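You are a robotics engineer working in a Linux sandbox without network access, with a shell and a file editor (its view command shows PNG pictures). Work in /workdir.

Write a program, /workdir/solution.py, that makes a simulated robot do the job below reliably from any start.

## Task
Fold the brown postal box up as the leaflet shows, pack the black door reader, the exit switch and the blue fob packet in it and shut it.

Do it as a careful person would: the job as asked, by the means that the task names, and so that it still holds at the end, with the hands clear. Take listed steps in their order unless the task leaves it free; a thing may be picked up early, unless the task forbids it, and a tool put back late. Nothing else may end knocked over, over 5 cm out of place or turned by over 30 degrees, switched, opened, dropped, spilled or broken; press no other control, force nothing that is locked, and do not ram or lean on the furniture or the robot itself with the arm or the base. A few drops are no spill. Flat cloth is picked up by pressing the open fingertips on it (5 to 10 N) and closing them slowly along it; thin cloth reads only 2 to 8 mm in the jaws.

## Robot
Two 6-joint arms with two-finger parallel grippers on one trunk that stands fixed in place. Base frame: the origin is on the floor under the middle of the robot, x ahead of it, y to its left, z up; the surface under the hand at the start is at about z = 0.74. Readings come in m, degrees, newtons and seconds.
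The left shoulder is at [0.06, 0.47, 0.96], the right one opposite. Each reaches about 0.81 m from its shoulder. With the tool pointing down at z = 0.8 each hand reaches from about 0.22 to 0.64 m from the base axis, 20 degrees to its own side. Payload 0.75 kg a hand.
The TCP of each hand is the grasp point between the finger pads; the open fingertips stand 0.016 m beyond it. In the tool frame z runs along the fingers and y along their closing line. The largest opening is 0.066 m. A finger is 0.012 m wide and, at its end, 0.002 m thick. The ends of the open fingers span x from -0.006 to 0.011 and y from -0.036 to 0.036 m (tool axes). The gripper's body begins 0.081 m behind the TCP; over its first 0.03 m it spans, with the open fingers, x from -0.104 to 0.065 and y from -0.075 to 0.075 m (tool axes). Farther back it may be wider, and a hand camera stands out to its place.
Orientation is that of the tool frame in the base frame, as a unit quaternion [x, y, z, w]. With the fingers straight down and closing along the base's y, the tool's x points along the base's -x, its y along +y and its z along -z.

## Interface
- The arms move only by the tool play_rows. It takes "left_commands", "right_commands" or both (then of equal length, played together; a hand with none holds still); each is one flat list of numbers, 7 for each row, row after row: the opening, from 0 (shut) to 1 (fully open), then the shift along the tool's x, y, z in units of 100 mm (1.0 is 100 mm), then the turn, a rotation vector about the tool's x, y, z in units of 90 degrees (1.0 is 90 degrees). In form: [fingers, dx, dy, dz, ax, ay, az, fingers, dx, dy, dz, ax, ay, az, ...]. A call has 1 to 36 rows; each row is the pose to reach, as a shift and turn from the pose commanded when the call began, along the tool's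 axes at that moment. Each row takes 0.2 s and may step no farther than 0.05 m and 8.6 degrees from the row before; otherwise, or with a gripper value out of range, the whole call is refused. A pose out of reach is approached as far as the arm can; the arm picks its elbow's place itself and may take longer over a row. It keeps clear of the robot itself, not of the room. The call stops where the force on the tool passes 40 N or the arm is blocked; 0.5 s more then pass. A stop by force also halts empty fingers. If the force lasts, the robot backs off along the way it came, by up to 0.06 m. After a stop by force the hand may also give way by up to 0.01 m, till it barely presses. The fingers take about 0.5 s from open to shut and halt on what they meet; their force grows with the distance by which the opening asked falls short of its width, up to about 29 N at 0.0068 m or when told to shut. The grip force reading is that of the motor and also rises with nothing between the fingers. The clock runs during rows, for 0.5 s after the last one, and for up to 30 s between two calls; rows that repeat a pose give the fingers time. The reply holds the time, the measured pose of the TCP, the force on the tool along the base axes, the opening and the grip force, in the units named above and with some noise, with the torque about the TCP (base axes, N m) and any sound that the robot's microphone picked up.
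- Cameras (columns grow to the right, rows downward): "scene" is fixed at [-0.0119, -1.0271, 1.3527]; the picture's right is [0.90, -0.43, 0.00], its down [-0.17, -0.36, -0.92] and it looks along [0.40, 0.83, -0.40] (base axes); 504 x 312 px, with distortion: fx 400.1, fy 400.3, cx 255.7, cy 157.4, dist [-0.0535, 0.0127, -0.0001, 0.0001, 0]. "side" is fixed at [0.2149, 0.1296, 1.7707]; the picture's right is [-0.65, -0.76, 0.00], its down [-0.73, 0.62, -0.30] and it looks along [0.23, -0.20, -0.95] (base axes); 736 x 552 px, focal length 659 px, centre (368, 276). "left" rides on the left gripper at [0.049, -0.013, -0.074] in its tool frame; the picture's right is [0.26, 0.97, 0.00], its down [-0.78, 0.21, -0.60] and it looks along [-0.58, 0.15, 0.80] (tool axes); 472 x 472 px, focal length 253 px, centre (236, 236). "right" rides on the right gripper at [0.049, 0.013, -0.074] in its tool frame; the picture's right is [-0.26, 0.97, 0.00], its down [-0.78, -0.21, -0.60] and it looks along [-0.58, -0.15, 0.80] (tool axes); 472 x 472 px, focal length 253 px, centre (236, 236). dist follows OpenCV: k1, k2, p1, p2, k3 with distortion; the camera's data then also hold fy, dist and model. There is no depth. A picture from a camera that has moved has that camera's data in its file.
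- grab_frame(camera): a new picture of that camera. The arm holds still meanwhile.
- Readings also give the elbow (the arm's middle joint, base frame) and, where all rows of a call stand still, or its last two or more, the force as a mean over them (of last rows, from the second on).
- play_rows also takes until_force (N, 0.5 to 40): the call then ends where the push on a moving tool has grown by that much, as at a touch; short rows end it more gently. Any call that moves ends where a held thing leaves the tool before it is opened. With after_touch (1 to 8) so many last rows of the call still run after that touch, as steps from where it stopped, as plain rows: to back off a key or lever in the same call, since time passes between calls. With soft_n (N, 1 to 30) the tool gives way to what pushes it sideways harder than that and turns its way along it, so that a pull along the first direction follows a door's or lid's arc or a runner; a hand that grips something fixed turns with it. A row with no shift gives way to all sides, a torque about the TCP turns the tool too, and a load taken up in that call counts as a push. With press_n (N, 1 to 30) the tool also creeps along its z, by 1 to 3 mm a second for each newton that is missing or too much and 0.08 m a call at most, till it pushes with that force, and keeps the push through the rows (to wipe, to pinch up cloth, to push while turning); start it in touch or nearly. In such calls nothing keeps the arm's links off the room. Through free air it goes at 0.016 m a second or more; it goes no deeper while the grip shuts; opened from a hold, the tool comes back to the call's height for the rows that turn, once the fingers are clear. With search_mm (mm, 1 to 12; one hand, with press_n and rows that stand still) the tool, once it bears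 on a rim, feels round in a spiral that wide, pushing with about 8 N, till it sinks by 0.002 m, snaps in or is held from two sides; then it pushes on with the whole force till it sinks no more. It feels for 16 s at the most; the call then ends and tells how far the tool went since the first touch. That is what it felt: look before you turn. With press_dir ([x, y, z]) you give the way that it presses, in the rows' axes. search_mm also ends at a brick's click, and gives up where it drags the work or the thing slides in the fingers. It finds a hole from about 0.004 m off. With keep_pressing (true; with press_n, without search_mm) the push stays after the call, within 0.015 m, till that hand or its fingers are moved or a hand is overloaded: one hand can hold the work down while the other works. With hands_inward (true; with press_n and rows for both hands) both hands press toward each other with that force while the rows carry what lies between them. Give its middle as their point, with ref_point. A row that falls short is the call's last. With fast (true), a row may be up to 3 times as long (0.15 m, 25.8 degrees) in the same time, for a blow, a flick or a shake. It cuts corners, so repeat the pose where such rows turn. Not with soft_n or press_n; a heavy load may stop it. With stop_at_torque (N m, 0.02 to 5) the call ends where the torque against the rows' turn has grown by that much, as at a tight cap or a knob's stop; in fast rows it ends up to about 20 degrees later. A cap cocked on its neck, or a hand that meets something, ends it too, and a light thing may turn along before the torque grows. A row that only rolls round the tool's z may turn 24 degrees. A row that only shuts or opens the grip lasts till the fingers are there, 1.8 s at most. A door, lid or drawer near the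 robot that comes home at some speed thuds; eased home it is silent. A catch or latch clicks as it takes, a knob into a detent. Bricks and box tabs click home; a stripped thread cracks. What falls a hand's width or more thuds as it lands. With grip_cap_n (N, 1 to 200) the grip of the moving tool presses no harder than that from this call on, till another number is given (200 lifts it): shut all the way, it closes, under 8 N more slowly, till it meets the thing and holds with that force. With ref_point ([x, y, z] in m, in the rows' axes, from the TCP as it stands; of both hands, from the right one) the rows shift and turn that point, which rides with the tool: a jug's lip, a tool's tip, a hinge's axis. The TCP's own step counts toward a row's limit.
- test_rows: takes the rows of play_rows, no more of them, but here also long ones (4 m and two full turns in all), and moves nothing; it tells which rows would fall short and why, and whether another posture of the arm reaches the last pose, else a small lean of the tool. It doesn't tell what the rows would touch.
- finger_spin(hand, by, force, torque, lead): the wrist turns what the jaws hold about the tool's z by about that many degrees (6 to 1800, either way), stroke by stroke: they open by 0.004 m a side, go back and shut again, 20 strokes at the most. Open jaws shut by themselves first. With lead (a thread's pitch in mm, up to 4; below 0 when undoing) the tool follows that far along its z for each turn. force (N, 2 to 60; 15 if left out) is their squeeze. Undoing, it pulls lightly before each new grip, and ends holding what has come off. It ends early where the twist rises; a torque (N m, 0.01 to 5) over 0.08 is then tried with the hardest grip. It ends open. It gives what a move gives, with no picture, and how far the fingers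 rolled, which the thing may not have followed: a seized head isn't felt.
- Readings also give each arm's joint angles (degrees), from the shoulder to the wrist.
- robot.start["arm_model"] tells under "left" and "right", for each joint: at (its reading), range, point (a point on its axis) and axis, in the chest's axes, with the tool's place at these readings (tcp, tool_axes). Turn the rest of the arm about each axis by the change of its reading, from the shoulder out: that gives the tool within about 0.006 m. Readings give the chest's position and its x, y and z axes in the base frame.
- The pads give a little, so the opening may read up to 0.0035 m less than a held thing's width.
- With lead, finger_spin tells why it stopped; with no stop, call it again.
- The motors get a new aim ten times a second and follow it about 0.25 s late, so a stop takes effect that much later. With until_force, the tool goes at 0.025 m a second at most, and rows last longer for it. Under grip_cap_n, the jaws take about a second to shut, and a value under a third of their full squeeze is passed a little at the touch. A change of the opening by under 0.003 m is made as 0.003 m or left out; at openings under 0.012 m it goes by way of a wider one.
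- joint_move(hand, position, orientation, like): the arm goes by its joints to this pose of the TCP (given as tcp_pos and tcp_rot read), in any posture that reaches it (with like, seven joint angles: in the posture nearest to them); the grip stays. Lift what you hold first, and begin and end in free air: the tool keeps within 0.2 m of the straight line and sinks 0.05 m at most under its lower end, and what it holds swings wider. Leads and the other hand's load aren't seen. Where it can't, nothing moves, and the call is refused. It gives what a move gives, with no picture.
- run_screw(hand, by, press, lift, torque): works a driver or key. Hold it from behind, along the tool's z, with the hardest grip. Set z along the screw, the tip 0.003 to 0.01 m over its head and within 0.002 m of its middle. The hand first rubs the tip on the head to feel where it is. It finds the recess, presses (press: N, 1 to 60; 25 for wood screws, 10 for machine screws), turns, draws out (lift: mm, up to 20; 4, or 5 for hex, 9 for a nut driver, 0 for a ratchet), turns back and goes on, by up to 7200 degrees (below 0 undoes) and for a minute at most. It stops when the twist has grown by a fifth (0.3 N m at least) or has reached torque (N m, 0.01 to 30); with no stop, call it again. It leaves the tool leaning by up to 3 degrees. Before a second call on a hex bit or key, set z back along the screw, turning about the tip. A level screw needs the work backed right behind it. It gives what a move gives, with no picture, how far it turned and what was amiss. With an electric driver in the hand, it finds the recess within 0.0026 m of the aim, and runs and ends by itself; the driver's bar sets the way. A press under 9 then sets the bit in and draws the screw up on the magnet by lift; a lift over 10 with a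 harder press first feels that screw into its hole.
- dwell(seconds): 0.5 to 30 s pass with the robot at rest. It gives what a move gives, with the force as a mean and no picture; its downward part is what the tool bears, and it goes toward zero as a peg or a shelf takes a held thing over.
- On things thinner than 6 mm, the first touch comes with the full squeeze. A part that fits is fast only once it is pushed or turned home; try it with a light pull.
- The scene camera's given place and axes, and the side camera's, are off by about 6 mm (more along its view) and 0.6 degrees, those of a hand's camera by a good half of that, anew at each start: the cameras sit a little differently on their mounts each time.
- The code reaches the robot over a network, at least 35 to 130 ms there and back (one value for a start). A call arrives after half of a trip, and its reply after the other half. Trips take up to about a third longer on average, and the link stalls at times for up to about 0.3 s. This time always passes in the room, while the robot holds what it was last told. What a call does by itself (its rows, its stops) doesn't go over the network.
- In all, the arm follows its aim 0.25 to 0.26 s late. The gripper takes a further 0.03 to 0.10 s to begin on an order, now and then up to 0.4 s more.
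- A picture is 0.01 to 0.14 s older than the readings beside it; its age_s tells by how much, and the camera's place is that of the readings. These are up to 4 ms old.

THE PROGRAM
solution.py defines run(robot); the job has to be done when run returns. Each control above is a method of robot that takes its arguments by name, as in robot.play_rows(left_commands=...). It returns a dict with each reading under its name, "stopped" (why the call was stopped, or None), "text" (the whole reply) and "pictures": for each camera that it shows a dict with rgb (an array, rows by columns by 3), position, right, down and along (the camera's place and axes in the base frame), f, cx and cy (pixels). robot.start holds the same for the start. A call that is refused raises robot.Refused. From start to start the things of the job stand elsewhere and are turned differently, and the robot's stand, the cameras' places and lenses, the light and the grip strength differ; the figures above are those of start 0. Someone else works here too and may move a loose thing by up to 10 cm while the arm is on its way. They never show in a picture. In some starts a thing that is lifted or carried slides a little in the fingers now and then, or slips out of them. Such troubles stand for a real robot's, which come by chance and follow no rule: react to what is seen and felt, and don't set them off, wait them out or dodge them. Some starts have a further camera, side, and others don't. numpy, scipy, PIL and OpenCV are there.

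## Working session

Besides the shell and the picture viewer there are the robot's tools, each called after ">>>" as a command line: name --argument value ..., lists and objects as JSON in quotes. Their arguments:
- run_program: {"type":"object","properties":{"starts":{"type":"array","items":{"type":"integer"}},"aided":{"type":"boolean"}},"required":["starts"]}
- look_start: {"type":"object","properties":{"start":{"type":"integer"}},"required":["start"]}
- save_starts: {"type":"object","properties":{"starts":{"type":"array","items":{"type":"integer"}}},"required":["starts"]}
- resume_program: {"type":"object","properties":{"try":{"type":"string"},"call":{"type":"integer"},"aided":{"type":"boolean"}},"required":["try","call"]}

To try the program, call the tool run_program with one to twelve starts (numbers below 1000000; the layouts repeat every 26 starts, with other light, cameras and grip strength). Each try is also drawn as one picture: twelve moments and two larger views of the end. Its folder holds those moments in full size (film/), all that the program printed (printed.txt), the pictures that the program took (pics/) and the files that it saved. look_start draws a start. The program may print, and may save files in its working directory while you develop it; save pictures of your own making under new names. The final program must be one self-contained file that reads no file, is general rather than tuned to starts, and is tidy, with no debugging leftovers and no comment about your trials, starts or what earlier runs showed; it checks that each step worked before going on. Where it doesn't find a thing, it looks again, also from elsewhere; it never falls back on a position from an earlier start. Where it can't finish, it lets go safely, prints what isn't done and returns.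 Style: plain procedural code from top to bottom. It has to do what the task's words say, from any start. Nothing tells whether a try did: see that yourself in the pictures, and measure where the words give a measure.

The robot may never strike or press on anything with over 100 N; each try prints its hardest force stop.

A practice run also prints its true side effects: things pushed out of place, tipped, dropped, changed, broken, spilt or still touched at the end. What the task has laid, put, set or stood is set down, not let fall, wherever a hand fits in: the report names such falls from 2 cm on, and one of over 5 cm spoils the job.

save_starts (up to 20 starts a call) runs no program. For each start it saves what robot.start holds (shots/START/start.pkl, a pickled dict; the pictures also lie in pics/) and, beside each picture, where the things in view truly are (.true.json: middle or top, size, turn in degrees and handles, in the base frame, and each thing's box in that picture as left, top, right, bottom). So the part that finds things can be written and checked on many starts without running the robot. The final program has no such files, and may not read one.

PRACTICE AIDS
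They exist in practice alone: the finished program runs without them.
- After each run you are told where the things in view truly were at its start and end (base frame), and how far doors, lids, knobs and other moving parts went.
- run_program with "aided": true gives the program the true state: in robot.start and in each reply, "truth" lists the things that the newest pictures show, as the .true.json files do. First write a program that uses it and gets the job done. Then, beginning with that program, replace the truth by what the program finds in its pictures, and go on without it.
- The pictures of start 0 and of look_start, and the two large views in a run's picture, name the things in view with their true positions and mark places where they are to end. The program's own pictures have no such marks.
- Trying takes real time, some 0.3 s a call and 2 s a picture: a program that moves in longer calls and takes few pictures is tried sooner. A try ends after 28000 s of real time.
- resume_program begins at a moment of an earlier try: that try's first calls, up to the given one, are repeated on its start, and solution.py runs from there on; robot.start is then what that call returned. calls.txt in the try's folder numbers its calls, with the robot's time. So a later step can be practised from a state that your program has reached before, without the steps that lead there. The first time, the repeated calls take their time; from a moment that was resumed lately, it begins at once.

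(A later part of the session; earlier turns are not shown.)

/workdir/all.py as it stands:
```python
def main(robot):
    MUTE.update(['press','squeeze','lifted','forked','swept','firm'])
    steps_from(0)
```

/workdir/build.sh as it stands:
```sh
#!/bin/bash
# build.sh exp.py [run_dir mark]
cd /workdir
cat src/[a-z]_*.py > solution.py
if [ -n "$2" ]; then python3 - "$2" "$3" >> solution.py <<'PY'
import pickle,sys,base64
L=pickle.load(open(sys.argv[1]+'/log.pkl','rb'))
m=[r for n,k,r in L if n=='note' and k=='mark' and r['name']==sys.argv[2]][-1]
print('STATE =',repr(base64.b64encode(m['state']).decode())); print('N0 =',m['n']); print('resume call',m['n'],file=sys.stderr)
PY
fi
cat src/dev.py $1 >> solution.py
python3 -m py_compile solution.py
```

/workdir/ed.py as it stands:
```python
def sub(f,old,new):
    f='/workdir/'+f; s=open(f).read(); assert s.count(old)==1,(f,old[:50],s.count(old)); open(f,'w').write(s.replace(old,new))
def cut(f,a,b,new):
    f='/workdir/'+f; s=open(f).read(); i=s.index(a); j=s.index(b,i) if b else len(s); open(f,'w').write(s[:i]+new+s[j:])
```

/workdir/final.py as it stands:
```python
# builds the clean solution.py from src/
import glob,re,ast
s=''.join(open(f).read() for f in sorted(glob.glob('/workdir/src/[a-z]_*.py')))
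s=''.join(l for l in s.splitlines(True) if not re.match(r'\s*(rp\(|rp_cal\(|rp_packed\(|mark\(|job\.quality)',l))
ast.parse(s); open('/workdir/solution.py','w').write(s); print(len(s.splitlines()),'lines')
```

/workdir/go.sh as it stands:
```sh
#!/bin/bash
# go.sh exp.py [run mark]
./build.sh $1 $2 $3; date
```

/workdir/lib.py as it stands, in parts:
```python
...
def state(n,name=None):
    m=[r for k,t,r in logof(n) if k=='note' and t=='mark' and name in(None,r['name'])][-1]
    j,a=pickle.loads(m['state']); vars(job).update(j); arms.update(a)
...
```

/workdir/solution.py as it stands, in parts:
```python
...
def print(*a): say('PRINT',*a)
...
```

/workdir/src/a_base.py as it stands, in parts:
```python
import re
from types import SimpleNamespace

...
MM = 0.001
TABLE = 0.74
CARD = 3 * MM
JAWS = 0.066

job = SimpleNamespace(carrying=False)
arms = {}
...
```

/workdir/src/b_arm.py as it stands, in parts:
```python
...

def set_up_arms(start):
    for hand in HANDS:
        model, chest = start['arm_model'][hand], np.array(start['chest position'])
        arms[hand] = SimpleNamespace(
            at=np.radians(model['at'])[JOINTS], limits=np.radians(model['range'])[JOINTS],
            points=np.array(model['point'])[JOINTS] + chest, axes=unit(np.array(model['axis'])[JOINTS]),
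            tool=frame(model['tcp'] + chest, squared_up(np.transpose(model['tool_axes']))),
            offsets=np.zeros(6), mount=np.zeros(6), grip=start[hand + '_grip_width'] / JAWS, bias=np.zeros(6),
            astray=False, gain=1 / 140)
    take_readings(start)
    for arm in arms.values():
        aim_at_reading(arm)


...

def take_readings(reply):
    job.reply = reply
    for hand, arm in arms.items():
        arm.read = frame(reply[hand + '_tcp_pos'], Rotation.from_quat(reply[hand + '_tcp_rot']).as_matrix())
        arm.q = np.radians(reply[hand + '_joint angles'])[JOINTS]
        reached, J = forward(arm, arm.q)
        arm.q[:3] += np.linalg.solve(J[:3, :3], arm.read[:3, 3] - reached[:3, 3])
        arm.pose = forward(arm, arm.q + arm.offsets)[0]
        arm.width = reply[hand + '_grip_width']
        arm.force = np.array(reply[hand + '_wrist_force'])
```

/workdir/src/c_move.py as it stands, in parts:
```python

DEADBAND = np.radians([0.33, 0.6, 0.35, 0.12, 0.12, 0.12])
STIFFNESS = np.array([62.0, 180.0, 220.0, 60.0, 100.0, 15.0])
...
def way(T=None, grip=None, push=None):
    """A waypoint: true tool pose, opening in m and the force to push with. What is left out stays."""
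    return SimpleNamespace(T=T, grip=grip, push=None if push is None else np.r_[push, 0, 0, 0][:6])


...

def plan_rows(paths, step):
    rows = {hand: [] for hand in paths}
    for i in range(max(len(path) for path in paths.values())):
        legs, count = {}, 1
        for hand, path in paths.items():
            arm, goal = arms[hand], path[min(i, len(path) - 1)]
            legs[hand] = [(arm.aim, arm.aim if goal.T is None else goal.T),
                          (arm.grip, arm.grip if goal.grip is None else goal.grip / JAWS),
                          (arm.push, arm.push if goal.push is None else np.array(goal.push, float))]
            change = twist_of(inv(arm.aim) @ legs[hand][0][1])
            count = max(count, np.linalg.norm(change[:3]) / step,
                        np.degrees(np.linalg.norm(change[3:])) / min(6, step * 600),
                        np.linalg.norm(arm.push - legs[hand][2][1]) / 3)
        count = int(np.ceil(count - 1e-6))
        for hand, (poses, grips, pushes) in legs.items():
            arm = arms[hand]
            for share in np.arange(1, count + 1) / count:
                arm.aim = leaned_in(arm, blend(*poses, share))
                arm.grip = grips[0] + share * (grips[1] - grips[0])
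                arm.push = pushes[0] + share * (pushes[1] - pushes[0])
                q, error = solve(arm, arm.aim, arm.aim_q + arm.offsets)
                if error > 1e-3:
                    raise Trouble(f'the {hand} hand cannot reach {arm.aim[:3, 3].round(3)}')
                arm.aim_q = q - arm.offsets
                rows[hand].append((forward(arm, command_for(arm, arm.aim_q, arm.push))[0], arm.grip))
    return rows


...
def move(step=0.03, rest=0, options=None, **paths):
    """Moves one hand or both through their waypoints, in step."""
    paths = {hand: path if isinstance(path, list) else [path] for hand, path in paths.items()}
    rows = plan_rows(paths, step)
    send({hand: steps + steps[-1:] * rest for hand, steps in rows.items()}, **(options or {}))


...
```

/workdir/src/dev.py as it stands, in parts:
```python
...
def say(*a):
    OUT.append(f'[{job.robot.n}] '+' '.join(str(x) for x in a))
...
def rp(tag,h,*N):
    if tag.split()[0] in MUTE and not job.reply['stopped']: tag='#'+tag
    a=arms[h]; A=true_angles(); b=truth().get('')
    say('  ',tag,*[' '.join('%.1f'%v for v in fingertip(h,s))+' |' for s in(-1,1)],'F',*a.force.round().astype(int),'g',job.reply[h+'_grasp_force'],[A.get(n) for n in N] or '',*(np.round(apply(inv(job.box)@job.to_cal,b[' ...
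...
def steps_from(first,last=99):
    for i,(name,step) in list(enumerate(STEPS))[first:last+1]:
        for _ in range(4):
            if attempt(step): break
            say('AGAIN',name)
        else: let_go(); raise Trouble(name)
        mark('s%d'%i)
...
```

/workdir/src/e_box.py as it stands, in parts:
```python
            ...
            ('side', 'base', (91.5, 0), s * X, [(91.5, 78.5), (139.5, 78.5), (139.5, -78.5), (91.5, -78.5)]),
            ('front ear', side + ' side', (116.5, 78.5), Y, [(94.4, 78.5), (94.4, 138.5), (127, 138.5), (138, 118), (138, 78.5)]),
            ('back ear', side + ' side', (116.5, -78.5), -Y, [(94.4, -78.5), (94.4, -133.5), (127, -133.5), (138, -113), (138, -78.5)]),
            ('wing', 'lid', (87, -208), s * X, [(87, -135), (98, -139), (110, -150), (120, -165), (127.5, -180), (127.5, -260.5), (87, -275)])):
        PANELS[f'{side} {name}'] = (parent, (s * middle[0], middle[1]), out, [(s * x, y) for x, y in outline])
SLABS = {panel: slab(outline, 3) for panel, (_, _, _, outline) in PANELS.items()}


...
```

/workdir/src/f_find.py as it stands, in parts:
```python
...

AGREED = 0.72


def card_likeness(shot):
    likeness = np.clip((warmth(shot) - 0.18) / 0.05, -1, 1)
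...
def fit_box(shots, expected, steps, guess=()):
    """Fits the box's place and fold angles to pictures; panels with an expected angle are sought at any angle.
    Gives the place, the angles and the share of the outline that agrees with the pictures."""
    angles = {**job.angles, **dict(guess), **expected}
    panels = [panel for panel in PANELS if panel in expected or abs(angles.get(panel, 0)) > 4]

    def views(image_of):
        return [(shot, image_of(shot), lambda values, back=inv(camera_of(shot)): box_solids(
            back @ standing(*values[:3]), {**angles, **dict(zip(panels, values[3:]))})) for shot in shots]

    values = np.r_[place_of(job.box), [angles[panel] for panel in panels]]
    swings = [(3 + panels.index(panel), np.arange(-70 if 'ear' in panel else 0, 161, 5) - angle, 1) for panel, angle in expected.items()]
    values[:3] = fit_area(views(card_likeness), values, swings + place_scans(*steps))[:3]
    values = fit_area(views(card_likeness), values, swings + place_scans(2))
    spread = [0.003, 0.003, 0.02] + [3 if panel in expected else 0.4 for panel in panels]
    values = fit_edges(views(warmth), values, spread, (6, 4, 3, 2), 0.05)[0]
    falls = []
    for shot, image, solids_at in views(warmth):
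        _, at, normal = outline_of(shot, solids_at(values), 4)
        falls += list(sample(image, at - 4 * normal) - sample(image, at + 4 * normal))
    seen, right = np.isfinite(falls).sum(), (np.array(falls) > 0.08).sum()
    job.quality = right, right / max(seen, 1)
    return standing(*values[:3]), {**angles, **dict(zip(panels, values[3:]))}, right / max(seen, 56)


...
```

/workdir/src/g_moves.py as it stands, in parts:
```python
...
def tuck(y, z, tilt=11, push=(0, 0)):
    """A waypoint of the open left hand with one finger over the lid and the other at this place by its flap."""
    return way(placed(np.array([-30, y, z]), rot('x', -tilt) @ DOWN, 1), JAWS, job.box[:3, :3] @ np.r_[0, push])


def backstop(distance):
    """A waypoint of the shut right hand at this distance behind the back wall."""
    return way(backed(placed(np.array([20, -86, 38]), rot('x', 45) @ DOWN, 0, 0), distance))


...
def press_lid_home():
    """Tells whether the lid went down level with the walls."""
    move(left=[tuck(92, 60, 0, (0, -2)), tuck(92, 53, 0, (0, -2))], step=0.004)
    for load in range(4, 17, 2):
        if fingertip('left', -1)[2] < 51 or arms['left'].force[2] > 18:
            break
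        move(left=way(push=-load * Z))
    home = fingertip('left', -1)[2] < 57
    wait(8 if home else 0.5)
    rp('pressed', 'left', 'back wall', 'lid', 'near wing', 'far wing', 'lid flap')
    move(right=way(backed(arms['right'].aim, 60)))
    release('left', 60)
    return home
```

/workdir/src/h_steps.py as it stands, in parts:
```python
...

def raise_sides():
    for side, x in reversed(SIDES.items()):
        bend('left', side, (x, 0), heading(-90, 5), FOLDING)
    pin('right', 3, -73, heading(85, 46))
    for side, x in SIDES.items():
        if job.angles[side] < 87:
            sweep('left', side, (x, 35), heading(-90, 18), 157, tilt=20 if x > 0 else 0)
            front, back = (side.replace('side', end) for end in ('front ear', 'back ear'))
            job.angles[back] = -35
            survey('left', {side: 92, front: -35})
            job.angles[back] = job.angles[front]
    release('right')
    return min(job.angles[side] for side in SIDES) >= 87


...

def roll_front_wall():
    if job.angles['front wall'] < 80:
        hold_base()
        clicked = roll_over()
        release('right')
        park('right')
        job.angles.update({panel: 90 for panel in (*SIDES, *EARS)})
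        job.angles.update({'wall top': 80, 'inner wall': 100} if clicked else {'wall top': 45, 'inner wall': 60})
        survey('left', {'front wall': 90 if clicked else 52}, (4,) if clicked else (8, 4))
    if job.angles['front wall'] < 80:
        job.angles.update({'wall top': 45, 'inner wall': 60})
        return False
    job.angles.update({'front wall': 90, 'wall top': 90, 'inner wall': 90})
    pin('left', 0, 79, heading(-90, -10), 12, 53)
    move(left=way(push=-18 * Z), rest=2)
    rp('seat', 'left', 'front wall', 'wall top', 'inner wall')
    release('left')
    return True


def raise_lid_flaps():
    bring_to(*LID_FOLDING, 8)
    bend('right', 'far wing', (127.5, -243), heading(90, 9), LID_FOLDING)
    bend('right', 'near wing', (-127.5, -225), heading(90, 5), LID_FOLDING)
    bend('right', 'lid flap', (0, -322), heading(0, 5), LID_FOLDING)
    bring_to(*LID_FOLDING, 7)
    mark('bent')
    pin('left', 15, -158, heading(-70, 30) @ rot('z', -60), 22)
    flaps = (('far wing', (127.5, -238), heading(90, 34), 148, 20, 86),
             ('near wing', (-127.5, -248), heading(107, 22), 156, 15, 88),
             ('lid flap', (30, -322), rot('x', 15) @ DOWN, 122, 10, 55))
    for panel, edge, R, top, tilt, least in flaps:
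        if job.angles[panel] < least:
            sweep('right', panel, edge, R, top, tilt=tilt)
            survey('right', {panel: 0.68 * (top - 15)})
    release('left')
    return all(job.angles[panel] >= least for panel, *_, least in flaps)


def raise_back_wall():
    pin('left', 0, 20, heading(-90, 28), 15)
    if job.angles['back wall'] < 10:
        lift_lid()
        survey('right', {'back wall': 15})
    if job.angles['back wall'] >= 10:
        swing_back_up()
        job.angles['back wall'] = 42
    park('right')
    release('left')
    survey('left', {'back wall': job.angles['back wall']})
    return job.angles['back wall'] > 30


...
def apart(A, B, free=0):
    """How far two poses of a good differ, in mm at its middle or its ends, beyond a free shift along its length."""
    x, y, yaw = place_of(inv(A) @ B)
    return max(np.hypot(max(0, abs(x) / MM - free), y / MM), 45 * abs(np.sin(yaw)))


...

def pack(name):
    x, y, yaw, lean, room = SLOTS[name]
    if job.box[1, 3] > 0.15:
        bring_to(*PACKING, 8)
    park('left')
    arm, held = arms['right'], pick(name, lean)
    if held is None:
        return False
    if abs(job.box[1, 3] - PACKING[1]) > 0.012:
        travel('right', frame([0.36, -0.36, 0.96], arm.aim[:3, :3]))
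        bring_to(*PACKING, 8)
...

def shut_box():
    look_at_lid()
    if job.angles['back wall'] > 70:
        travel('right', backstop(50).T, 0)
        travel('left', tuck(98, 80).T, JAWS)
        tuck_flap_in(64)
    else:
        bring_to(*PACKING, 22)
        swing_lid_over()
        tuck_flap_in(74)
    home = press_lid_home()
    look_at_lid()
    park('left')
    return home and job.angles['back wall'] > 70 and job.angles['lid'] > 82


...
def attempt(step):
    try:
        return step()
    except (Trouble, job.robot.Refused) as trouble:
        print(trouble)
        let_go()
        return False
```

```bash
cd /workdir && cut -c1-150 runs/077_start186/out.txt
```

```text
[516] see l [379  55   0] err [-1.5  0.2 -0.6] nw=96(91) q 294 1.00  
[518]    pinned -54.0 74.5 50.9 | -54.0 74.5 50.9 | F 0 0 16 g 25.0  1 -1 1  
[521]    over 37.6 -17.9 98.7 | 37.6 -17.9 98.7 | F 1 0 4 g 23.7 [None, 52.5, 90.7, 91.7, 73.2] 1 -1 1  
[531]    tuck -30.7 0.5 86.8 | -30.5 65.1 73.8 | F 2 -2 0 g 0.1 [89.4, 67.0, 90.7, None, 104.7] 2 0 1  
[532]    tuck -30.5 2.0 81.2 | -30.2 66.7 68.7 | F -1 2 3 g 0.0 [89.3, 70.6, 90.7, None, 103.6] 2 0 1  
[533]    tuck -29.3 1.4 75.5 | -29.0 66.0 62.6 | F -2 2 4 g 0.1 [89.3, 74.1, 90.7, None, 105.6] 2 0 1  
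[534]    tuck -29.2 2.9 71.2 | -28.9 67.7 59.1 | F -2 3 2 g 0.1 [89.6, 76.5, 90.7, None, 104.4] 2 0 1  
[535]    tucked -28.9 3.9 65.8 | -28.7 69.4 58.3 | F -2 5 4 g 0.1 [89.6, 80.3, 90.7, None, 102.3] 2 0 1  
[539]    pressed -28.8 28.1 49.3 | -29.1 94.0 49.5 | F 0 -2 1 g 0.2 [89.7, 90.9, 90.7, None, 89.3] 2 2 1  
[545] see l [380  58   0] err [ -2.  -13.6  -2.4] l=121(91) lf=73(88) nw=96(91) q 149 0.71 no 
[545] see l [380  58   0] err [ -1.8 -13.6  -2.3] l=90(91) nw=96(91) q 212 1.00  
[546] MARK s10 t=1130
```

```bash
cd /workdir && cat > x3.py <<'E'
_tf=tuck_flap_in
def bad(height):
    move(right=backstop(8)); move(right=[backstop(0), way(push=job.box[:3, :3] @ Y * 1.5)], step=0.004)
    move(left=[tuck(84,80,push=(-2,-2)),tuck(77,74,push=(-2,-2)),tuck(78,58,push=(-2,-2)),tuck(88,58,push=(0,-2))],step=0.004)
    rp('bad', 'left', 'back wall', 'lid', 'near wing', 'far wing', 'lid flap')
    move(right=way(push=[0,0,0]))
def main(robot):
    global tuck_flap_in
    tuck_flap_in=bad
    say('first',attempt(shut_box))
    tuck_flap_in=_tf
    steps_from(10)
    say('third',attempt(shut_box))
E
./go.sh x3.py runs/076_start186 s9
```

```text
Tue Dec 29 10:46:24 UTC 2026resume call 512
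```

>>> resume_program --try "076_start186" --call 512 --aided true

```text
start 186: the program ran to its end; ended at 1246 s after 91 calls; force stops 0; side effects: none; picture: runs/078_start186/film.png
truly, at the start (base frame, m): brown postal box middle [0.35, 0.1, 0.741], turned -180.0 degrees; black door reader middle [0.435, -0.419, 0.757], turned -109.0 degrees; brown postal box inside top [0.35, 0.098, 0.743], turned -180.0 degrees; exit switch middle [0.355, -0.392, 0.757], turned -109.0 degrees; blue fob packet middle [0.276, -0.365, 0.756], turned -109.0 degrees; brown postal box right back ear middle [0.235, -0.006, 0.741], turned to 0.0 degrees (shut 90.0, open 0.0); brown postal box back wall middle [0.35, -0.006, 0.741], turned to -0.0 degrees (shut 90.0, open 0.0); brown postal box right lid wing middle [0.245, -0.11, 0.741], turned to 0.0 degrees (shut 90.0, open 0.0); brown postal box lid middle [0.35, -0.107, 0.741], turned to 0.0 degrees (shut 90.0, open 0.0); order board middle [0.35, -0.39, 0.744], turned -109.0 degrees; brown postal box right side middle [0.234, 0.1, 0.741], turned to 0.0 degrees (shut 90.0, open 0.0); brown postal box left back ear middle [0.465, -0.006, 0.741], turned to 0.0 degrees (shut 90.0, open 0.0); brown postal box left lid wing middle [0.455, -0.11, 0.741], turned to 0.0 degrees (shut 90.0, open 0.0); brown postal box lid flap middle [0.35, -0.203, 0.741], turned to 0.0 degrees (shut 90.0, open 0.0); brown postal box left side middle [0.466, 0.1, 0.741], turned to 0.0 degrees (shut 90.0, open 0.0); brown postal box right front ear middle [0.234, 0.207, 0.741], turned to -0.0 degrees (shut 90.0, open 0.0)
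truly, at the end (base frame, m): brown postal box middle [0.383, 0.065, 0.741], turned 179.0 degrees; black door reader middle [0.381, 0.017, 0.752], turned 179.0 degrees; brown postal box inside top [0.383, 0.064, 0.743], turned 179.0 degrees; exit switch middle [0.415, 0.088, 0.752], turned -91.0 degrees; blue fob packet middle [0.353, 0.083, 0.751], turned -92.0 degrees; order board middle [0.35, -0.39, 0.744], turned -109.0 degrees; brown postal box wall top middle [0.384, 0.144, 0.79], turned to 90.3 degrees (shut 90.0, open 0.0); brown postal box front wall middle [0.384, 0.147, 0.766], turned to 89.4 degrees (shut 90.0, open 0.0); brown postal box inner wall middle [0.384, 0.14, 0.766], turned to 88.8 degrees (shut 90.0, open 0.0); brown postal box lid flap middle [0.384, 0.136, 0.766], turned to 85.8 degrees (shut 90.0, open 0.0); brown postal box lid middle [0.383, 0.058, 0.788], turned to 93.9 degrees (shut 90.0, open 0.0); brown postal box right side middle [0.292, 0.066, 0.766], turned to 90.0 degrees (shut 90.0, open 0.0); brown postal box right lid wing middle [0.296, 0.062, 0.769], turned to 90.3 degrees (shut 90.0, open 0.0); brown postal box back wall middle [0.382, -0.017, 0.766], turned to 87.5 degrees (shut 90.0, open 0.0); brown postal box left lid wing middle [0.47, 0.06, 0.769], turned to 90.2 degrees (shut 90.0, open 0.0); brown postal box left side middle [0.475, 0.065, 0.766], turned to 90.0 degrees (shut 90.0, open 0.0)
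truly, parts that move: brown postal box right back ear turns from 90 (shut) to 0 (open) degrees: 0 at the start, 0 to 90.2 on the way, 89.4 at the end; brown postal box back wall turns from 90 (shut) to 0 (open) degrees: -0 at the start, -0 to 90.5 on the way, 87.5 at the end; brown postal box right lid wing turns from 90 (shut) to 0 (open) degrees: 0 at the start, 0 to 90.7 on the way, 90.3 at the end; brown postal box lid turns from 90 (shut) to 0 (open) degrees: 0 at the start, -0.3 to 93.9 on the way, 93.9 at the end; brown postal box right side turns from 90 (shut) to 0 (open) degrees: 0 at the start, 0 to 90 on the way, 90 at the end; brown postal box left back ear turns from 90 (shut) to 0 (open) degrees: 0 at the start, 0 to 92 on the way, 89.4 at the end; brown postal box left lid wing turns from 90 (shut) to 0 (open) degrees: 0 at the start, 0 to 91.7 on the way, 90.2 at the end; brown postal box lid flap turns from 90 (shut) to 0 (open) degrees: 0 at the start, 0 to 107.3 on the way, 85.8 at the end
```

```bash
cd /workdir && cut -c1-150 runs/078_start186/out.txt
```

```text
[516] see l [379  55   0] err [-1.8 -0.1 -0.5] nw=97(91) q 292 0.99  
[518]    pinned -55.1 74.4 50.8 | -55.1 74.4 50.8 | F -1 0 17 g 26.1  1 0 1  
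[521]    over 37.2 -18.8 98.5 | 37.2 -18.8 98.5 | F 0 -1 3 g 23.8 [90.5, 52.4, 90.7, 91.7, 73.2] 1 0 1  
[528]    bad -33.4 13.5 75.5 | -32.6 77.9 61.6 | F 2 -5 4 g 0.6 [90.5, 74.2, 90.7, 91.6, 89.4] 1 3 1  
[531]    pressed -32.8 11.2 74.0 | -31.6 76.4 71.1 | F -4 4 29 g 0.1 [85.8, 79.6, 90.7, 91.3, 81.1] 1 4 1  
[537] see l [379  59   0] err [-1.3  0.4 -0.5] l=46(45) nw=97(91) q 244 1.00  
[537] see l [379  59   0] err [-1.1  0.4 -0.4] l=6(45) lf=88(74) nw=97(91) q 175 0.78  
[538] first False
[542] see l [379  58   0] err [-1.5 -0.4 -0.6] l=46(45) nw=96(91) q 250 1.00  
[542] see l [380  58   0] err [-1.  -0.5 -0.4] l=5(45) lf=88(74) nw=97(91) q 172 0.77  
[546]    pinned -55.9 76.0 50.7 | -55.9 76.0 50.7 | F 0 0 14 g 22.9  1 0 1  
[549]    over 37.1 -13.7 106.8 | 37.1 -13.7 106.8 | F 0 1 6 g 25.7 [81.2, 61.9, 90.3, 90.2, 73.5] 1 0 1  
[560]    tuck -31.7 1.5 86.0 | -31.3 66.2 73.4 | F 0 0 -1 g 0.6 [87.0, 70.5, 90.3, 90.2, 103.2] 3 1 1  
[561]    tuck -30.6 0.9 79.6 | -30.8 65.5 66.9 | F 0 4 3 g 0.4 [86.1, 74.5, 90.3, 90.2, 105.0] 3 2 1  
[562]    tuck -29.6 0.3 74.9 | -29.9 64.9 62.1 | F -1 2 3 g 0.5 [86.0, 77.4, 90.3, 90.2, 107.3] 3 2 1  
[563]    tuck -29.5 1.8 70.0 | -29.3 66.6 58.0 | F -1 4 4 g 0.3 [86.3, 80.3, 90.3, 90.2, 106.0] 3 2 1  
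[564]    tucked -29.4 2.6 65.0 | -29.3 68.1 57.6 | F -2 5 3 g 0.7 [86.5, 83.6, 90.3, 90.2, 104.8] 3 2 1  
[568]    pressed -28.6 28.0 47.8 | -29.0 93.9 48.3 | F 0 0 2 g 0.0 [90.1, 91.3, 90.3, 90.2, 88.9] 3 5 1  
[574] see l [381  64  -1] err [-1.   0.1 -0.2] bw=49(87) l=121(91) lf=73(88) nw=96(90) q 151 0.67 no 
[574] see l [381  64  -1] err [-0.9  0.1 -0.2] l=90(91) nw=96(90) q 215 1.00  
[575] MARK s10 t=1191
[579] see l [381  63  -1] err [-0.9 -0.  -0.3] bw=49(87) l=125(91) lf=73(88) nw=96(90) q 131 0.58 no 
[579] see l [381  63  -1] err [-0.9 -0.  -0.2] l=90(91) nw=96(90) q 211 1.00  
[588]    tuck -31.1 3.7 75.7 | -31.1 68.4 63.1 | F 2 -2 -2 g 0.1 [87.3, 91.3, 90.3, 90.2, 88.1] 1 1 1  
[589]    tuck -31.1 3.7 73.4 | -31.1 68.4 60.7 | F -2 2 1 g 0.0 [87.3, 91.3, 90.3, 90.2, 88.1] 1 1 1  
[590]    tuck -29.6 3.2 72.8 | -29.4 67.9 60.0 | F 0 0 0 g 0.0 [87.3, 91.3, 90.3, 90.2, 88.1] 1 1 1  
[591]    tuck -30.4 6.0 67.7 | -30.5 70.8 56.2 | F -3 2 0 g 0.0 [87.3, 91.3, 90.3, 90.2, 88.1] 1 1 1  
[592]    tucked -30.5 5.6 63.4 | -30.0 71.2 56.5 | F -2 3 1 g 0.0 [87.3, 91.3, 90.3, 90.2, 88.1] 1 1 1  
[596]    pressed -27.8 34.0 47.9 | -28.4 99.9 48.6 | F 0 1 1 g 0.0 [87.4, 93.8, 90.3, 90.2, 85.9] 1 1 1  
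[602] see l [381  65   0] err [-1.2  0.1 -0.1] bw=49(88) l=125(94) lf=73(86) nw=96(90) q 130 0.66 no 
[602] see l [381  65   0] err [-1.2  0.1 -0.1] l=90(94) nw=96(90) q 209 1.00  
[603] third True
```

```bash
cd /workdir && grep -H "JUMP" runs/0[5-7]*/out.txt | cut -c6-110 | head -40; sed -i 's/tuck(92, 53, 0, (0, -2))/tuck(92, 54, 0, (0, -2))/' src/g_moves.py; cat sm.sh en.sh
```

```text
054_start31/out.txt:[172] JUMP box [380. 209. 742.] [398. 237. 748.] 167.0 1
054_start31/out.txt:[175] JUMP box [399. 236. 748.] [422. 245. 742.] 160.0 0
054_start50/out.txt:[87] JUMP box [374. 201. 742.] [399. 195. 741.] 180.0 0
057_start27/out.txt:[392] JUMP door reader [ 336. -400.  780.] [388.   4. 821.] 178.0 2
057_start27/out.txt:[395] JUMP door reader [383.  12. 823.] [384.  12. 763.] 180.0 0
058_start102/out.txt:[37] JUMP door reader [ 430. -418.  783.] [ 428. -417.  898.] -88.0 0
058_start102/out.txt:[38] JUMP door reader [ 428. -417.  898.] [ 274. -164.  900.] -90.0 1
058_start102/out.txt:[39] JUMP door reader [ 274. -164.  900.] [ 275. -164.  779.] -90.0 1
058_start102/out.txt:[41] JUMP door reader [ 275. -164.  778.] [ 275. -165.  752.] -90.0 0
058_start102/out.txt:[60] JUMP exit switch [ 342. -420.  784.] [ 341. -420.  901.] -87.0 1
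058_start102/out.txt:[61] JUMP exit switch [ 341. -420.  901.] [ 349. -167.  898.] -89.0 1
058_start102/out.txt:[62] JUMP exit switch [ 349. -167.  898.] [ 346. -169.  782.] -89.0 1
058_start102/out.txt:[64] JUMP exit switch [ 346. -169.  781.] [ 347. -170.  752.] -90.0 0
058_start102/out.txt:[81] JUMP fob packet [ 261. -424.  783.] [ 258. -424.  901.] -88.0 1
058_start102/out.txt:[82] JUMP fob packet [ 258. -424.  901.] [ 421. -166.  897.] -90.0 1
058_start102/out.txt:[83] JUMP fob packet [ 421. -166.  897.] [ 422. -164.  777.] -90.0 1
058_start102/out.txt:[85] JUMP fob packet [ 422. -164.  777.] [ 423. -165.  751.] -90.0 0
058_start103/out.txt:[36] JUMP door reader [ 507. -394.  778.] [ 506. -394.  897.] -99.0 0
058_start103/out.txt:[37] JUMP door reader [ 506. -394.  897.] [ 325. -119.  898.] -89.0 1
058_start103/out.txt:[38] JUMP door reader [ 325. -119.  898.] [ 326. -119.  781.] -90.0 1
058_start103/out.txt:[40] JUMP door reader [ 325. -119.  780.] [ 325. -119.  752.] -90.0 0
058_start103/out.txt:[57] JUMP exit switch [ 426. -380.  783.] [ 424. -381.  901.] -99.0 0
058_start103/out.txt:[58] JUMP exit switch [ 424. -381.  901.] [ 397. -117.  899.] -90.0 1
058_start103/out.txt:[59] JUMP exit switch [ 397. -117.  899.] [ 398. -116.  783.] -90.0 1
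058_start103/out.txt:[61] JUMP exit switch [ 398. -116.  782.] [ 398. -116.  752.] -90.0 0
058_start103/out.txt:[78] JUMP fob packet [ 347. -368.  783.] [ 342. -369.  901.] -99.0 0
058_start103/out.txt:[79] JUMP fob packet [ 342. -369.  901.] [ 474. -120.  894.] -90.0 1
058_start103/out.txt:[80] JUMP fob packet [ 474. -120.  894.] [ 475. -120.  778.] -90.0 1
058_start103/out.txt:[82] JUMP fob packet [ 475. -120.  777.] [ 476. -120.  751.] -91.0 0
058_start105/out.txt:[36] JUMP door reader [ 335. -399.  783.] [ 333. -399.  901.] 177.0 0
058_start105/out.txt:[37] JUMP door reader [ 333. -399.  901.] [274. -74. 896.] -90.0 1
058_start105/out.txt:[38] JUMP door reader [274. -74. 896.] [275. -71. 779.] -89.0 1
058_start105/out.txt:[40] JUMP door reader [275. -71. 779.] [275. -71. 752.] -89.0 0
058_start105/out.txt:[57] JUMP exit switch [ 340. -315.  783.] [ 337. -318.  901.] 176.0 0
058_start105/out.txt:[58] JUMP exit switch [ 337. -318.  901.] [349. -74. 897.] -90.0 1
058_start105/out.txt:[59] JUMP exit switch [349. -74. 897.] [350. -73. 779.] -90.0 1
058_start105/out.txt:[61] JUMP exit switch [350. -73. 779.] [350. -73. 752.] -90.0 0
058_start105/out.txt:[79] JUMP fob packet [ 344. -233.  781.] [ 341. -234.  900.] 177.0 0
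058_start105/out.txt:[80] JUMP fob packet [ 341. -234.  900.] [424. -70. 899.] -89.0 0
058_start105/out.txt:[81] JUMP fob packet [424. -70. 899.] [426. -70. 779.] -90.0 1
#!/bin/bash
# sm.sh RUN : short summary of each try
for d in runs/$1_*; do echo "== $d $(grep MARK $d/out.txt | tail -1)"; grep -E 'AGAIN|STOP|PRINT|DISAGREES|Error|Trouble|JUMP|ASTRAY' $d/out.txt | cut -c1-${2:-150} | head -${3:-14}; done
#!/bin/bash
# en.sh RUN : final angles of each try, from the log
python3 - $1 <<'PY'
import pickle,sys,glob
for d in sorted(glob.glob(f'/workdir/runs/{sys.argv[1]}_*')):
    A={}
    for k,a,r in pickle.load(open(d+'/log.pkl','rb')):
        if k!='note':
            for t in r.get('truth',[]):
                if 'now' in t: A[''.join(w[0] for w in t['name'].split()[3:])]=t['now']
    print(d[-12:],*[f'{k}={v:.0f}' for k,v in sorted(A.items()) if abs(v-90)>1.4])
PY
```

```bash
cd /workdir && grep -H "JUMP" runs/059*/out.txt runs/0[67]*/out.txt | cut -c6-110 | head -40; ./go.sh all.py
```

```text
059_start60/out.txt:[501] JUMP door reader [389.  -5. 752.] [413.   9. 752.] -165.0 0
060_start52/out.txt:[253] JUMP box [396. 208. 741.] [396. 210. 770.] 178.0 21
060_start52/out.txt:[256] JUMP box [402. 217. 777.] [402. 209. 741.] 178.0 0
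060_start52/out.txt:[276] JUMP box [398. 211. 742.] [397. 225. 784.] 178.0 32
060_start52/out.txt:[279] JUMP box [403. 231. 797.] [394. 234. 741.] 168.0 0
060_start55/out.txt:[480] JUMP exit switch [ 438. -401.  757.] [ 488. -389.  757.] -91.0 0
060_start55/out.txt:[481] JUMP exit switch [ 488. -389.  757.] [ 516. -382.  757.] -91.0 0
064_start151/out.txt:[481] JUMP fob packet [ 429. -262.  756.] [ 470. -276.  756.] -91.0 0
065_start136/out.txt:[207] JUMP box [394. 199. 763.] [371. 201. 742.] 172.0 0
065_start141/out.txt:[646] JUMP exit switch [ 404. -348.  757.] [ 458. -351.  757.] -89.0 0
065_start147/out.txt:[277] JUMP box [402. 187. 762.] [376. 187. 742.] 173.0 0
071_start159/out.txt:[471] JUMP door reader [ 522. -401.  757.] [ 494. -392.  757.] -91.0 0
071_start160/out.txt:[437] JUMP exit switch [ 364. -391.  757.] [ 403. -391.  757.] -109.0 0
071_start163/out.txt:[584] JUMP box [372.  52. 741.] [390.  96. 741.] -161.0 0
071_start163/out.txt:[584] JUMP door reader [376.  11. 752.] [406.  50. 752.] -165.0 0
071_start163/out.txt:[584] JUMP exit switch [402.  77. 752.] [413. 124. 752.] -75.0 0
071_start163/out.txt:[584] JUMP fob packet [341.  78. 751.] [352. 111. 751.] -72.0 0
071_start163/out.txt:[585] JUMP door reader [406.  50. 752.] [432.  63. 752.] -152.0 0
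071_start166/out.txt:[514] JUMP exit switch [ 452. -298.  757.] [ 511. -317.  757.] -98.0 0
075_start170/out.txt:[476] JUMP door reader [ 424. -474.  757.] [ 437. -446.  757.] -175.0 0
075_start174/out.txt:[477] JUMP fob packet [ 305. -297.  756.] [ 353. -272.  756.] -77.0 0
075_start175/out.txt:[82] JUMP box [397. 216. 742.] [425. 210. 746.] -179.0 3
075_start176/out.txt:[431] JUMP door reader [ 507. -412.  757.] [ 483. -403.  757.] -117.0 0
076_start172/out.txt:[450] JUMP exit switch [ 419. -336.  757.] [ 361. -349.  757.] 84.0 0
076_start180/out.txt:[513] JUMP exit switch [ 341. -422.  757.] [ 395. -424.  757.] -88.0 0
076_start180/out.txt:[514] JUMP exit switch [ 395. -424.  757.] [ 433. -426.  757.] -87.0 0
076_start186/out.txt:[560] JUMP door reader [382.  20. 752.] [406.  32. 752.] -171.0 0
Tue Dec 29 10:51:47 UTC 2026
```

```bash
cd /workdir && cat > /tmp/p.py <<'E'
import sys; sys.path.insert(0,'/workdir')
from ed import *
sub('src/f_find.py',"AGREED = 0.72\n\n\n","")
sub('src/a_base.py',"JAWS = 0.066\n","JAWS = 0.066\nAGREED = 0.72  # the share of the box's outline that has to agree with a picture\n")
E
python3 /tmp/p.py; python3 final.py; cat > lint.py <<'E'
import ast,collections
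s=open('solution.py').read(); t=ast.parse(s)
loads=collections.Counter(n.id for n in ast.walk(t) if isinstance(n,ast.Name) and isinstance(n.ctx,ast.Load))
attrs=collections.Counter(n.attr for n in ast.walk(t) if isinstance(n,ast.Attribute))
for n in t.body:
    if isinstance(n,(ast.FunctionDef,ast.ClassDef)) and not loads[n.name]: print('unused def',n.name)
    if isinstance(n,ast.Assign):
        for m in ast.walk(n):
            if isinstance(m,ast.Name) and isinstance(m.ctx,ast.Store) and not loads[m.id]: print('unused const',m.id)
for f in ast.walk(t):
    if isinstance(f,ast.FunctionDef):
        L={n.id for n in ast.walk(f) if isinstance(n,ast.Name) and isinstance(n.ctx,ast.Load)}
        S={n.id for n in ast.walk(f) if isinstance(n,ast.Name) and isinstance(n.ctx,ast.Store)}|{a.arg for a in f.args.args}
        if S-L-{'_'}: print(f.name,S-L-{'_'})
print([ (i+1,len(l)) for i,l in enumerate(s.splitlines()) if len(l)>132])
print('no docstring:',[f.name for f in t.body if isinstance(f,ast.FunctionDef) and not ast.get_docstring(f) and f.end_lineno-f.lineno>7])
E
python3 lint.py
```

```text
1425 lines
unused const CARD
unused const _
unused const _
unused const _
[(461, 136), (462, 144), (571, 137), (1066, 134)]
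no docstring: ['set_up_arms', 'take_readings', 'plan_rows', 'raise_sides', 'roll_front_wall', 'raise_lid_flaps', 'raise_back_wall', 'pack', 'shut_box']
```

```bash
cd /workdir && cat > /tmp/p.py <<'E'
import sys; sys.path.insert(0,'/workdir')
from ed import *
sub('src/a_base.py',"CARD = 3 * MM\n","")
sub('src/a_base.py',"import re\n",'''"""Folds the postal box, packs the door reader, the exit switch and the fob packet in it and shuts it."""
import re
''')
sub('src/b_arm.py',"def set_up_arms(start):\n",'def set_up_arms(start):\n    """Each arm\'s model, with its calibration and its command state."""\n')
sub('src/b_arm.py',"def take_readings(reply):\n",'def take_readings(reply):\n    """Keeps a reply\'s readings; an arm\'s pose is where its tool truly stands, by the calibration."""\n')
sub('src/c_move.py',"def plan_rows(paths, step):\n",'def plan_rows(paths, step):\n    """Rows of (commanded pose, opening) through each hand\'s waypoints, at most this far apart."""\n')
sub('src/c_move.py',"DEADBAND = ","\n# ---------------------------------------------------------------- moving soft arms\n\nDEADBAND = ")
sub('src/e_box.py',"""            ('front ear', side + ' side', (116.5, 78.5), Y, [(94.4, 78.5), (94.4, 138.5), (127, 138.5), (138, 118), (138, 78.5)]),
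            ('back ear', side + ' side', (116.5, -78.5), -Y, [(94.4, -78.5), (94.4, -133.5), (127, -133.5), (138, -113), (138, -78.5)]),
            ('wing', 'lid', (87, -208), s * X, [(87, -135), (98, -139), (110, -150), (120, -165), (127.5, -180), (127.5, -260.5), (87, -275)])):""",
"""            ('front ear', side + ' side', (116.5, 78.5), Y,
             [(94.4, 78.5), (94.4, 138.5), (127, 138.5), (138, 118), (138, 78.5)]),
            ('back ear', side + ' side', (116.5, -78.5), -Y,
             [(94.4, -78.5), (94.4, -133.5), (127, -133.5), (138, -113), (138, -78.5)]),
            ('wing', 'lid', (87, -208), s * X,
             [(87, -135), (98, -139), (110, -150), (120, -165), (127.5, -180), (127.5, -260.5), (87, -275)])):""")
sub('src/f_find.py',"""    swings = [(3 + panels.index(panel), np.arange(-70 if 'ear' in panel else 0, 161, 5) - angle, 1) for panel, angle in expected.items()]""",
"""    swings = [(3 + panels.index(panel), np.arange(-70 if 'ear' in panel else 0, 161, 5) - angle, 1)
              for panel, angle in expected.items()]""")
sub('src/h_steps.py',"def raise_sides():\n",'def raise_sides():\n    """Both sides are folded past upright, so that they stand upright once they have sprung back."""\n')
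sub('src/h_steps.py',"def roll_front_wall():\n",'def roll_front_wall():\n    """The front wall is rolled over the ears, and stays upright only if its tabs have taken."""\n')
sub('src/h_steps.py',"def raise_lid_flaps():\n",'def raise_lid_flaps():\n    """The wings and the flap are folded far enough to go into the box when the lid comes down."""\n')
sub('src/h_steps.py',"def raise_back_wall():\n",'def raise_back_wall():\n    """The back wall is folded up with the lid on it; it springs back about halfway."""\n')
sub('src/h_steps.py',"def pack(name):\n",'def pack(name):\n    """Sets one of the goods down in its place in the box, and looks whether it lies there."""\n')
sub('src/h_steps.py',"def shut_box():\n",'def shut_box():\n    """Brings the lid down with its wings and its flap inside the walls."""\n')
E
python3 /tmp/p.py; python3 final.py; python3 lint.py; sed -n 1,22p solution.py; grep -n -B4 -A3 "^DEADBAND" solution.py; awk 'length>130{print FILENAME":"NR": "$0}' solution.py; ./go.sh all.py
```

```text
1441 lines
unused const _
unused const _
unused const _
[(1076, 134)]
no docstring: []
"""Folds the postal box, packs the door reader, the exit switch and the fob packet in it and shuts it."""
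import re
from types import SimpleNamespace

import cv2
import numpy as np
from scipy.spatial.transform import Rotation

HANDS = ('left', 'right')
JOINTS = [0, 1, 3, 4, 5, 6]
DOWN = np.diag([-1.0, 1.0, -1.0])
MM = 0.001
TABLE = 0.74
JAWS = 0.066
AGREED = 0.72  # the share of the box's outline that has to agree with a picture

job = SimpleNamespace(carrying=False)
arms = {}


class Trouble(Exception):
    """A step of the job could not be done."""
135-
136-
137-# ---------------------------------------------------------------- moving soft arms
138-
139:DEADBAND = np.radians([0.33, 0.6, 0.35, 0.12, 0.12, 0.12])
140-STIFFNESS = np.array([62.0, 180.0, 220.0, 60.0, 100.0, 15.0])
141-
142-
solution.py:518:         return [(inv(shot.on_tool @ nudge(mount)) @ frame([0, mirror * shot.width / 2, 0]), body) for mirror, body in TIPS.items()]
solution.py:929:     move(left=[way(stage(50, tilt)) for tilt in (30, 20, 10)] + [way(grip=0.05), way(), way(backed(stage(50, 10), 70))], step=0.015)
solution.py:1076:     'right': [(0, -275, 185, 90, 5), (-40, -280, 95, 0, 8), (80, -270, 75, 90, 15), (-85, -275, 70, 110, 5), (-40, -110, 75, 65, 40)]}
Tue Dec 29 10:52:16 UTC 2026
```

>>> run_program --starts '[185,190,191,192,193,194,195,196,197,198,199,200]' --aided true

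```text
start 185: the program ran to its end; ended at 1140 s after 552 calls; force stops 0; side effects: none; picture: runs/079_start185/film.png
truly, at the start (base frame, m): brown postal box middle [0.45, 0.05, 0.741], turned -180.0 degrees; black door reader middle [0.522, -0.401, 0.757], turned -90.0 degrees; brown postal box inside top [0.45, 0.048, 0.743], turned -180.0 degrees; exit switch middle [0.437, -0.401, 0.757], turned -90.0 degrees; blue fob packet middle [0.354, -0.4, 0.756], turned -90.0 degrees; brown postal box right side middle [0.334, 0.05, 0.741], turned to 0.0 degrees (shut 90.0, open 0.0); order board middle [0.432, -0.401, 0.744], turned -90.0 degrees; brown postal box right back ear middle [0.335, -0.056, 0.741], turned to 0.0 degrees (shut 90.0, open 0.0); brown postal box right front ear middle [0.334, 0.157, 0.741], turned to -0.0 degrees (shut 90.0, open 0.0); brown postal box back wall middle [0.45, -0.056, 0.741], turned to -0.0 degrees (shut 90.0, open 0.0); brown postal box front wall middle [0.45, 0.155, 0.741], turned to -0.0 degrees (shut 90.0, open 0.0); brown postal box wall top middle [0.45, 0.183, 0.741], turned to -0.0 degrees (shut 90.0, open 0.0); brown postal box lid flap middle [0.45, -0.253, 0.741], turned to 0.0 degrees (shut 90.0, open 0.0); brown postal box inner wall middle [0.45, 0.21, 0.741], turned to 0.0 degrees (shut 90.0, open 0.0); brown postal box right lid wing middle [0.345, -0.16, 0.741], turned to 0.0 degrees (shut 90.0, open 0.0); brown postal box left side middle [0.566, 0.05, 0.741], turned to 0.0 degrees (shut 90.0, open 0.0)
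truly, at the end (base frame, m): brown postal box middle [0.378, 0.055, 0.741], turned 179.0 degrees; black door reader middle [0.377, 0.007, 0.752], turned 179.0 degrees; exit switch middle [0.411, 0.081, 0.752], turned -91.0 degrees; blue fob packet middle [0.347, 0.075, 0.751], turned -91.0 degrees; order board middle [0.433, -0.4, 0.744], turned -90.0 degrees; brown postal box wall top middle [0.38, 0.133, 0.79], turned to 90.2 degrees (shut 90.0, open 0.0); brown postal box right front ear middle [0.317, 0.134, 0.766], turned to 89.6 degrees (shut 90.0, open 0.0); brown postal box front wall middle [0.38, 0.137, 0.766], turned to 89.4 degrees (shut 90.0, open 0.0); brown postal box lid flap middle [0.379, 0.125, 0.777], turned to 88.9 degrees (shut 90.0, open 0.0); brown postal box inner wall middle [0.38, 0.13, 0.766], turned to 89.0 degrees (shut 90.0, open 0.0); brown postal box left front ear middle [0.442, 0.132, 0.765], turned to 89.6 degrees (shut 90.0, open 0.0); brown postal box lid middle [0.378, 0.048, 0.793], turned to 90.1 degrees (shut 90.0, open 0.0); brown postal box right lid wing middle [0.292, 0.053, 0.775], turned to 90.7 degrees (shut 90.0, open 0.0); brown postal box right side middle [0.287, 0.056, 0.766], turned to 90.0 degrees (shut 90.0, open 0.0); brown postal box back wall middle [0.377, -0.028, 0.766], turned to 87.2 degrees (shut 90.0, open 0.0); brown postal box right back ear middle [0.313, -0.022, 0.765], turned to 89.9 degrees (shut 90.0, open 0.0)
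truly, parts that move: brown postal box right side turns from 90 (shut) to 0 (open) degrees: 0 at the start, 0 to 156.7 on the way, 90 at the end; brown postal box right back ear turns from 90 (shut) to 0 (open) degrees: 0 at the start, -65.4 to 154.3 on the way, 89.9 at the end; brown postal box right front ear turns from 90 (shut) to 0 (open) degrees: -0 at the start, -65.4 to 153.5 on the way, 89.6 at the end; brown postal box back wall turns from 90 (shut) to 0 (open) degrees: -0 at the start, -0.9 to 90.5 on the way, 87.2 at the end; brown postal box front wall turns from 90 (shut) to 0 (open) degrees: -0 at the start, -0.4 to 90.6 on the way, 89.4 at the end; brown postal box wall top turns from 90 (shut) to 0 (open) degrees: -0 at the start, -2.9 to 97.1 on the way, 90.2 at the end; brown postal box lid flap turns from 90 (shut) to 0 (open) degrees: 0 at the start, 0 to 127.4 on the way, 88.9 at the end; brown postal box inner wall turns from 90 (shut) to 0 (open) degrees: 0 at the start, -0.2 to 110.1 on the way, 89 at the end

start 190: the program ran to its end; ended at 1045 s after 523 calls; force stops 0; side effects: none; picture: runs/079_start190/film.png
truly, at the start (base frame, m): brown postal box middle [0.35, 0.05, 0.741], turned -180.0 degrees; black door reader middle [0.425, -0.371, 0.757], turned -84.0 degrees; brown postal box inside top [0.35, 0.048, 0.743], turned -180.0 degrees; exit switch middle [0.341, -0.38, 0.757], turned -84.0 degrees; blue fob packet middle [0.258, -0.389, 0.756], turned -84.0 degrees; brown postal box back wall middle [0.35, -0.056, 0.741], turned to -0.0 degrees (shut 90.0, open 0.0); brown postal box left side middle [0.466, 0.05, 0.741], turned to 0.0 degrees (shut 90.0, open 0.0); brown postal box right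 side middle [0.234, 0.05, 0.741], turned to 0.0 degrees (shut 90.0, open 0.0); brown postal box left back ear middle [0.465, -0.056, 0.741], turned to 0.0 degrees (shut 90.0, open 0.0); brown postal box right back ear middle [0.235, -0.056, 0.741], turned to 0.0 degrees (shut 90.0, open 0.0); brown postal box front wall middle [0.35, 0.155, 0.741], turned to -0.0 degrees (shut 90.0, open 0.0); brown postal box lid middle [0.35, -0.157, 0.741], turned to 0.0 degrees (shut 90.0, open 0.0); brown postal box wall top middle [0.35, 0.183, 0.741], turned to -0.0 degrees (shut 90.0, open 0.0); brown postal box left front ear middle [0.466, 0.157, 0.741], turned to -0.0 degrees (shut 90.0, open 0.0); brown postal box left lid wing middle [0.455, -0.16, 0.741], turned to 0.0 degrees (shut 90.0, open 0.0); brown postal box right lid wing middle [0.245, -0.16, 0.741], turned to 0.0 degrees (shut 90.0, open 0.0)
truly, at the end (base frame, m): brown postal box middle [0.377, 0.061, 0.741], turned -180.0 degrees; black door reader middle [0.377, 0.017, 0.752], turned 180.0 degrees; brown postal box inside top [0.377, 0.059, 0.743], turned -180.0 degrees; exit switch middle [0.41, 0.082, 0.752], turned -90.0 degrees; blue fob packet middle [0.347, 0.08, 0.751], turned -90.0 degrees; order board middle [0.336, -0.381, 0.744], turned -84.0 degrees; brown postal box wall top middle [0.377, 0.139, 0.79], turned to 90.3 degrees (shut 90.0, open 0.0); brown postal box right front ear middle [0.315, 0.139, 0.766], turned to 89.6 degrees (shut 90.0, open 0.0); brown postal box front wall middle [0.377, 0.142, 0.766], turned to 89.4 degrees (shut 90.0, open 0.0); brown postal box lid flap middle [0.377, 0.131, 0.772], turned to 87.7 degrees (shut 90.0, open 0.0); brown postal box inner wall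 middle [0.377, 0.135, 0.766], turned to 88.8 degrees (shut 90.0, open 0.0); brown postal box left front ear middle [0.439, 0.139, 0.766], turned to 89.6 degrees (shut 90.0, open 0.0); brown postal box lid middle [0.377, 0.053, 0.791], turned to 91.8 degrees (shut 90.0, open 0.0); brown postal box right lid wing middle [0.29, 0.057, 0.772], turned to 91.0 degrees (shut 90.0, open 0.0); brown postal box right side middle [0.285, 0.061, 0.766], turned to 89.9 degrees (shut 90.0, open 0.0); brown postal box back wall middle [0.377, -0.022, 0.766], turned to 87.3 degrees (shut 90.0, open 0.0)
truly, parts that move: brown postal box back wall turns from 90 (shut) to 0 (open) degrees: -0 at the start, -0.2 to 90.5 on the way, 87.3 at the end; brown postal box left side turns from 90 (shut) to 0 (open) degrees: 0 at the start, 0 to 159.7 on the way, 89.9 at the end; brown postal box right side turns from 90 (shut) to 0 (open) degrees: 0 at the start, 0 to 159.3 on the way, 89.9 at the end; brown postal box left back ear turns from 90 (shut) to 0 (open) degrees: 0 at the start, -74.8 to 152.5 on the way, 89.4 at the end; brown postal box right back ear turns from 90 (shut) to 0 (open) degrees: 0 at the start, -73.8 to 152.3 on the way, 89.5 at the end; brown postal box front wall turns from 90 (shut) to 0 (open) degrees: -0 at the start, -0.1 to 90.5 on the way, 89.4 at the end; brown postal box lid turns from 90 (shut) to 0 (open) degrees: 0 at the start, -0.1 to 92 on the way, 91.8 at the end; brown postal box wall top turns from 90 (shut) to 0 (open) degrees: -0 at the start, -0.1 to 96.2 on the way, 90.3 at the end

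start 191: the program ran to its end; ended at 1067 s after 515 calls; force stops 0; side effects: none; picture: runs/079_start191/film.png
truly, at the start (base frame, m): brown postal box middle [0.4, 0.15, 0.741], turned -180.0 degrees; black door reader middle [0.469, -0.346, 0.757], turned -106.0 degrees; brown postal box inside top [0.4, 0.148, 0.743], turned -180.0 degrees; exit switch middle [0.387, -0.323, 0.757], turned -106.0 degrees; blue fob packet middle [0.307, -0.301, 0.756], turned -106.0 degrees; order board middle [0.382, -0.322, 0.744], turned -106.0 degrees; brown postal box lid flap middle [0.4, -0.153, 0.741], turned to 0.0 degrees (shut 90.0, open 0.0); brown postal box right side middle [0.284, 0.15, 0.741], turned to 0.0 degrees (shut 90.0, open 0.0); brown postal box right back ear middle [0.285, 0.044, 0.741], turned to 0.0 degrees (shut 90.0, open 0.0); brown postal box back wall middle [0.4, 0.044, 0.741], turned to -0.0 degrees (shut 90.0, open 0.0); brown postal box right lid wing middle [0.295, -0.06, 0.741], turned to 0.0 degrees (shut 90.0, open 0.0); brown postal box lid middle [0.4, -0.057, 0.741], turned to 0.0 degrees (shut 90.0, open 0.0); brown postal box right front ear middle [0.284, 0.257, 0.741], turned to -0.0 degrees (shut 90.0, open 0.0); brown postal box front wall middle [0.4, 0.255, 0.741], turned to -0.0 degrees (shut 90.0, open 0.0); brown postal box left lid wing middle [0.505, -0.06, 0.741], turned to 0.0 degrees (shut 90.0, open 0.0); brown postal box left side middle [0.516, 0.15, 0.741], turned to 0.0 degrees (shut 90.0, open 0.0)
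truly, at the end (base frame, m): brown postal box middle [0.374, 0.059, 0.741], turned 179.0 degrees; black door reader middle [0.371, 0.013, 0.752], turned -179.0 degrees; brown postal box inside top [0.374, 0.057, 0.743], turned 179.0 degrees; exit switch middle [0.406, 0.073, 0.752], turned -92.0 degrees; blue fob packet middle [0.342, 0.075, 0.751], turned -91.0 degrees; order board middle [0.382, -0.322, 0.744], turned -105.0 degrees; brown postal box wall top middle [0.376, 0.137, 0.789], turned to 90.6 degrees (shut 90.0, open 0.0); brown postal box right front ear middle [0.313, 0.138, 0.766], turned to 89.6 degrees (shut 90.0, open 0.0); brown postal box front wall middle [0.376, 0.141, 0.766], turned to 89.4 degrees (shut 90.0, open 0.0); brown postal box lid flap middle [0.376, 0.129, 0.774], turned to 88.2 degrees (shut 90.0, open 0.0); brown postal box inner wall middle [0.376, 0.133, 0.766], turned to 88.5 degrees (shut 90.0, open 0.0); brown postal box left front ear middle [0.438, 0.136, 0.766], turned to 89.6 degrees (shut 90.0, open 0.0); brown postal box lid middle [0.374, 0.051, 0.792], turned to 91.1 degrees (shut 90.0, open 0.0); brown postal box right lid wing middle [0.287, 0.057, 0.773], turned to 90.2 degrees (shut 90.0, open 0.0); brown postal box right side middle [0.283, 0.06, 0.766], turned to 90.0 degrees (shut 90.0, open 0.0); brown postal box back wall middle [0.373, -0.024, 0.766], turned to 87.3 degrees (shut 90.0, open 0.0)
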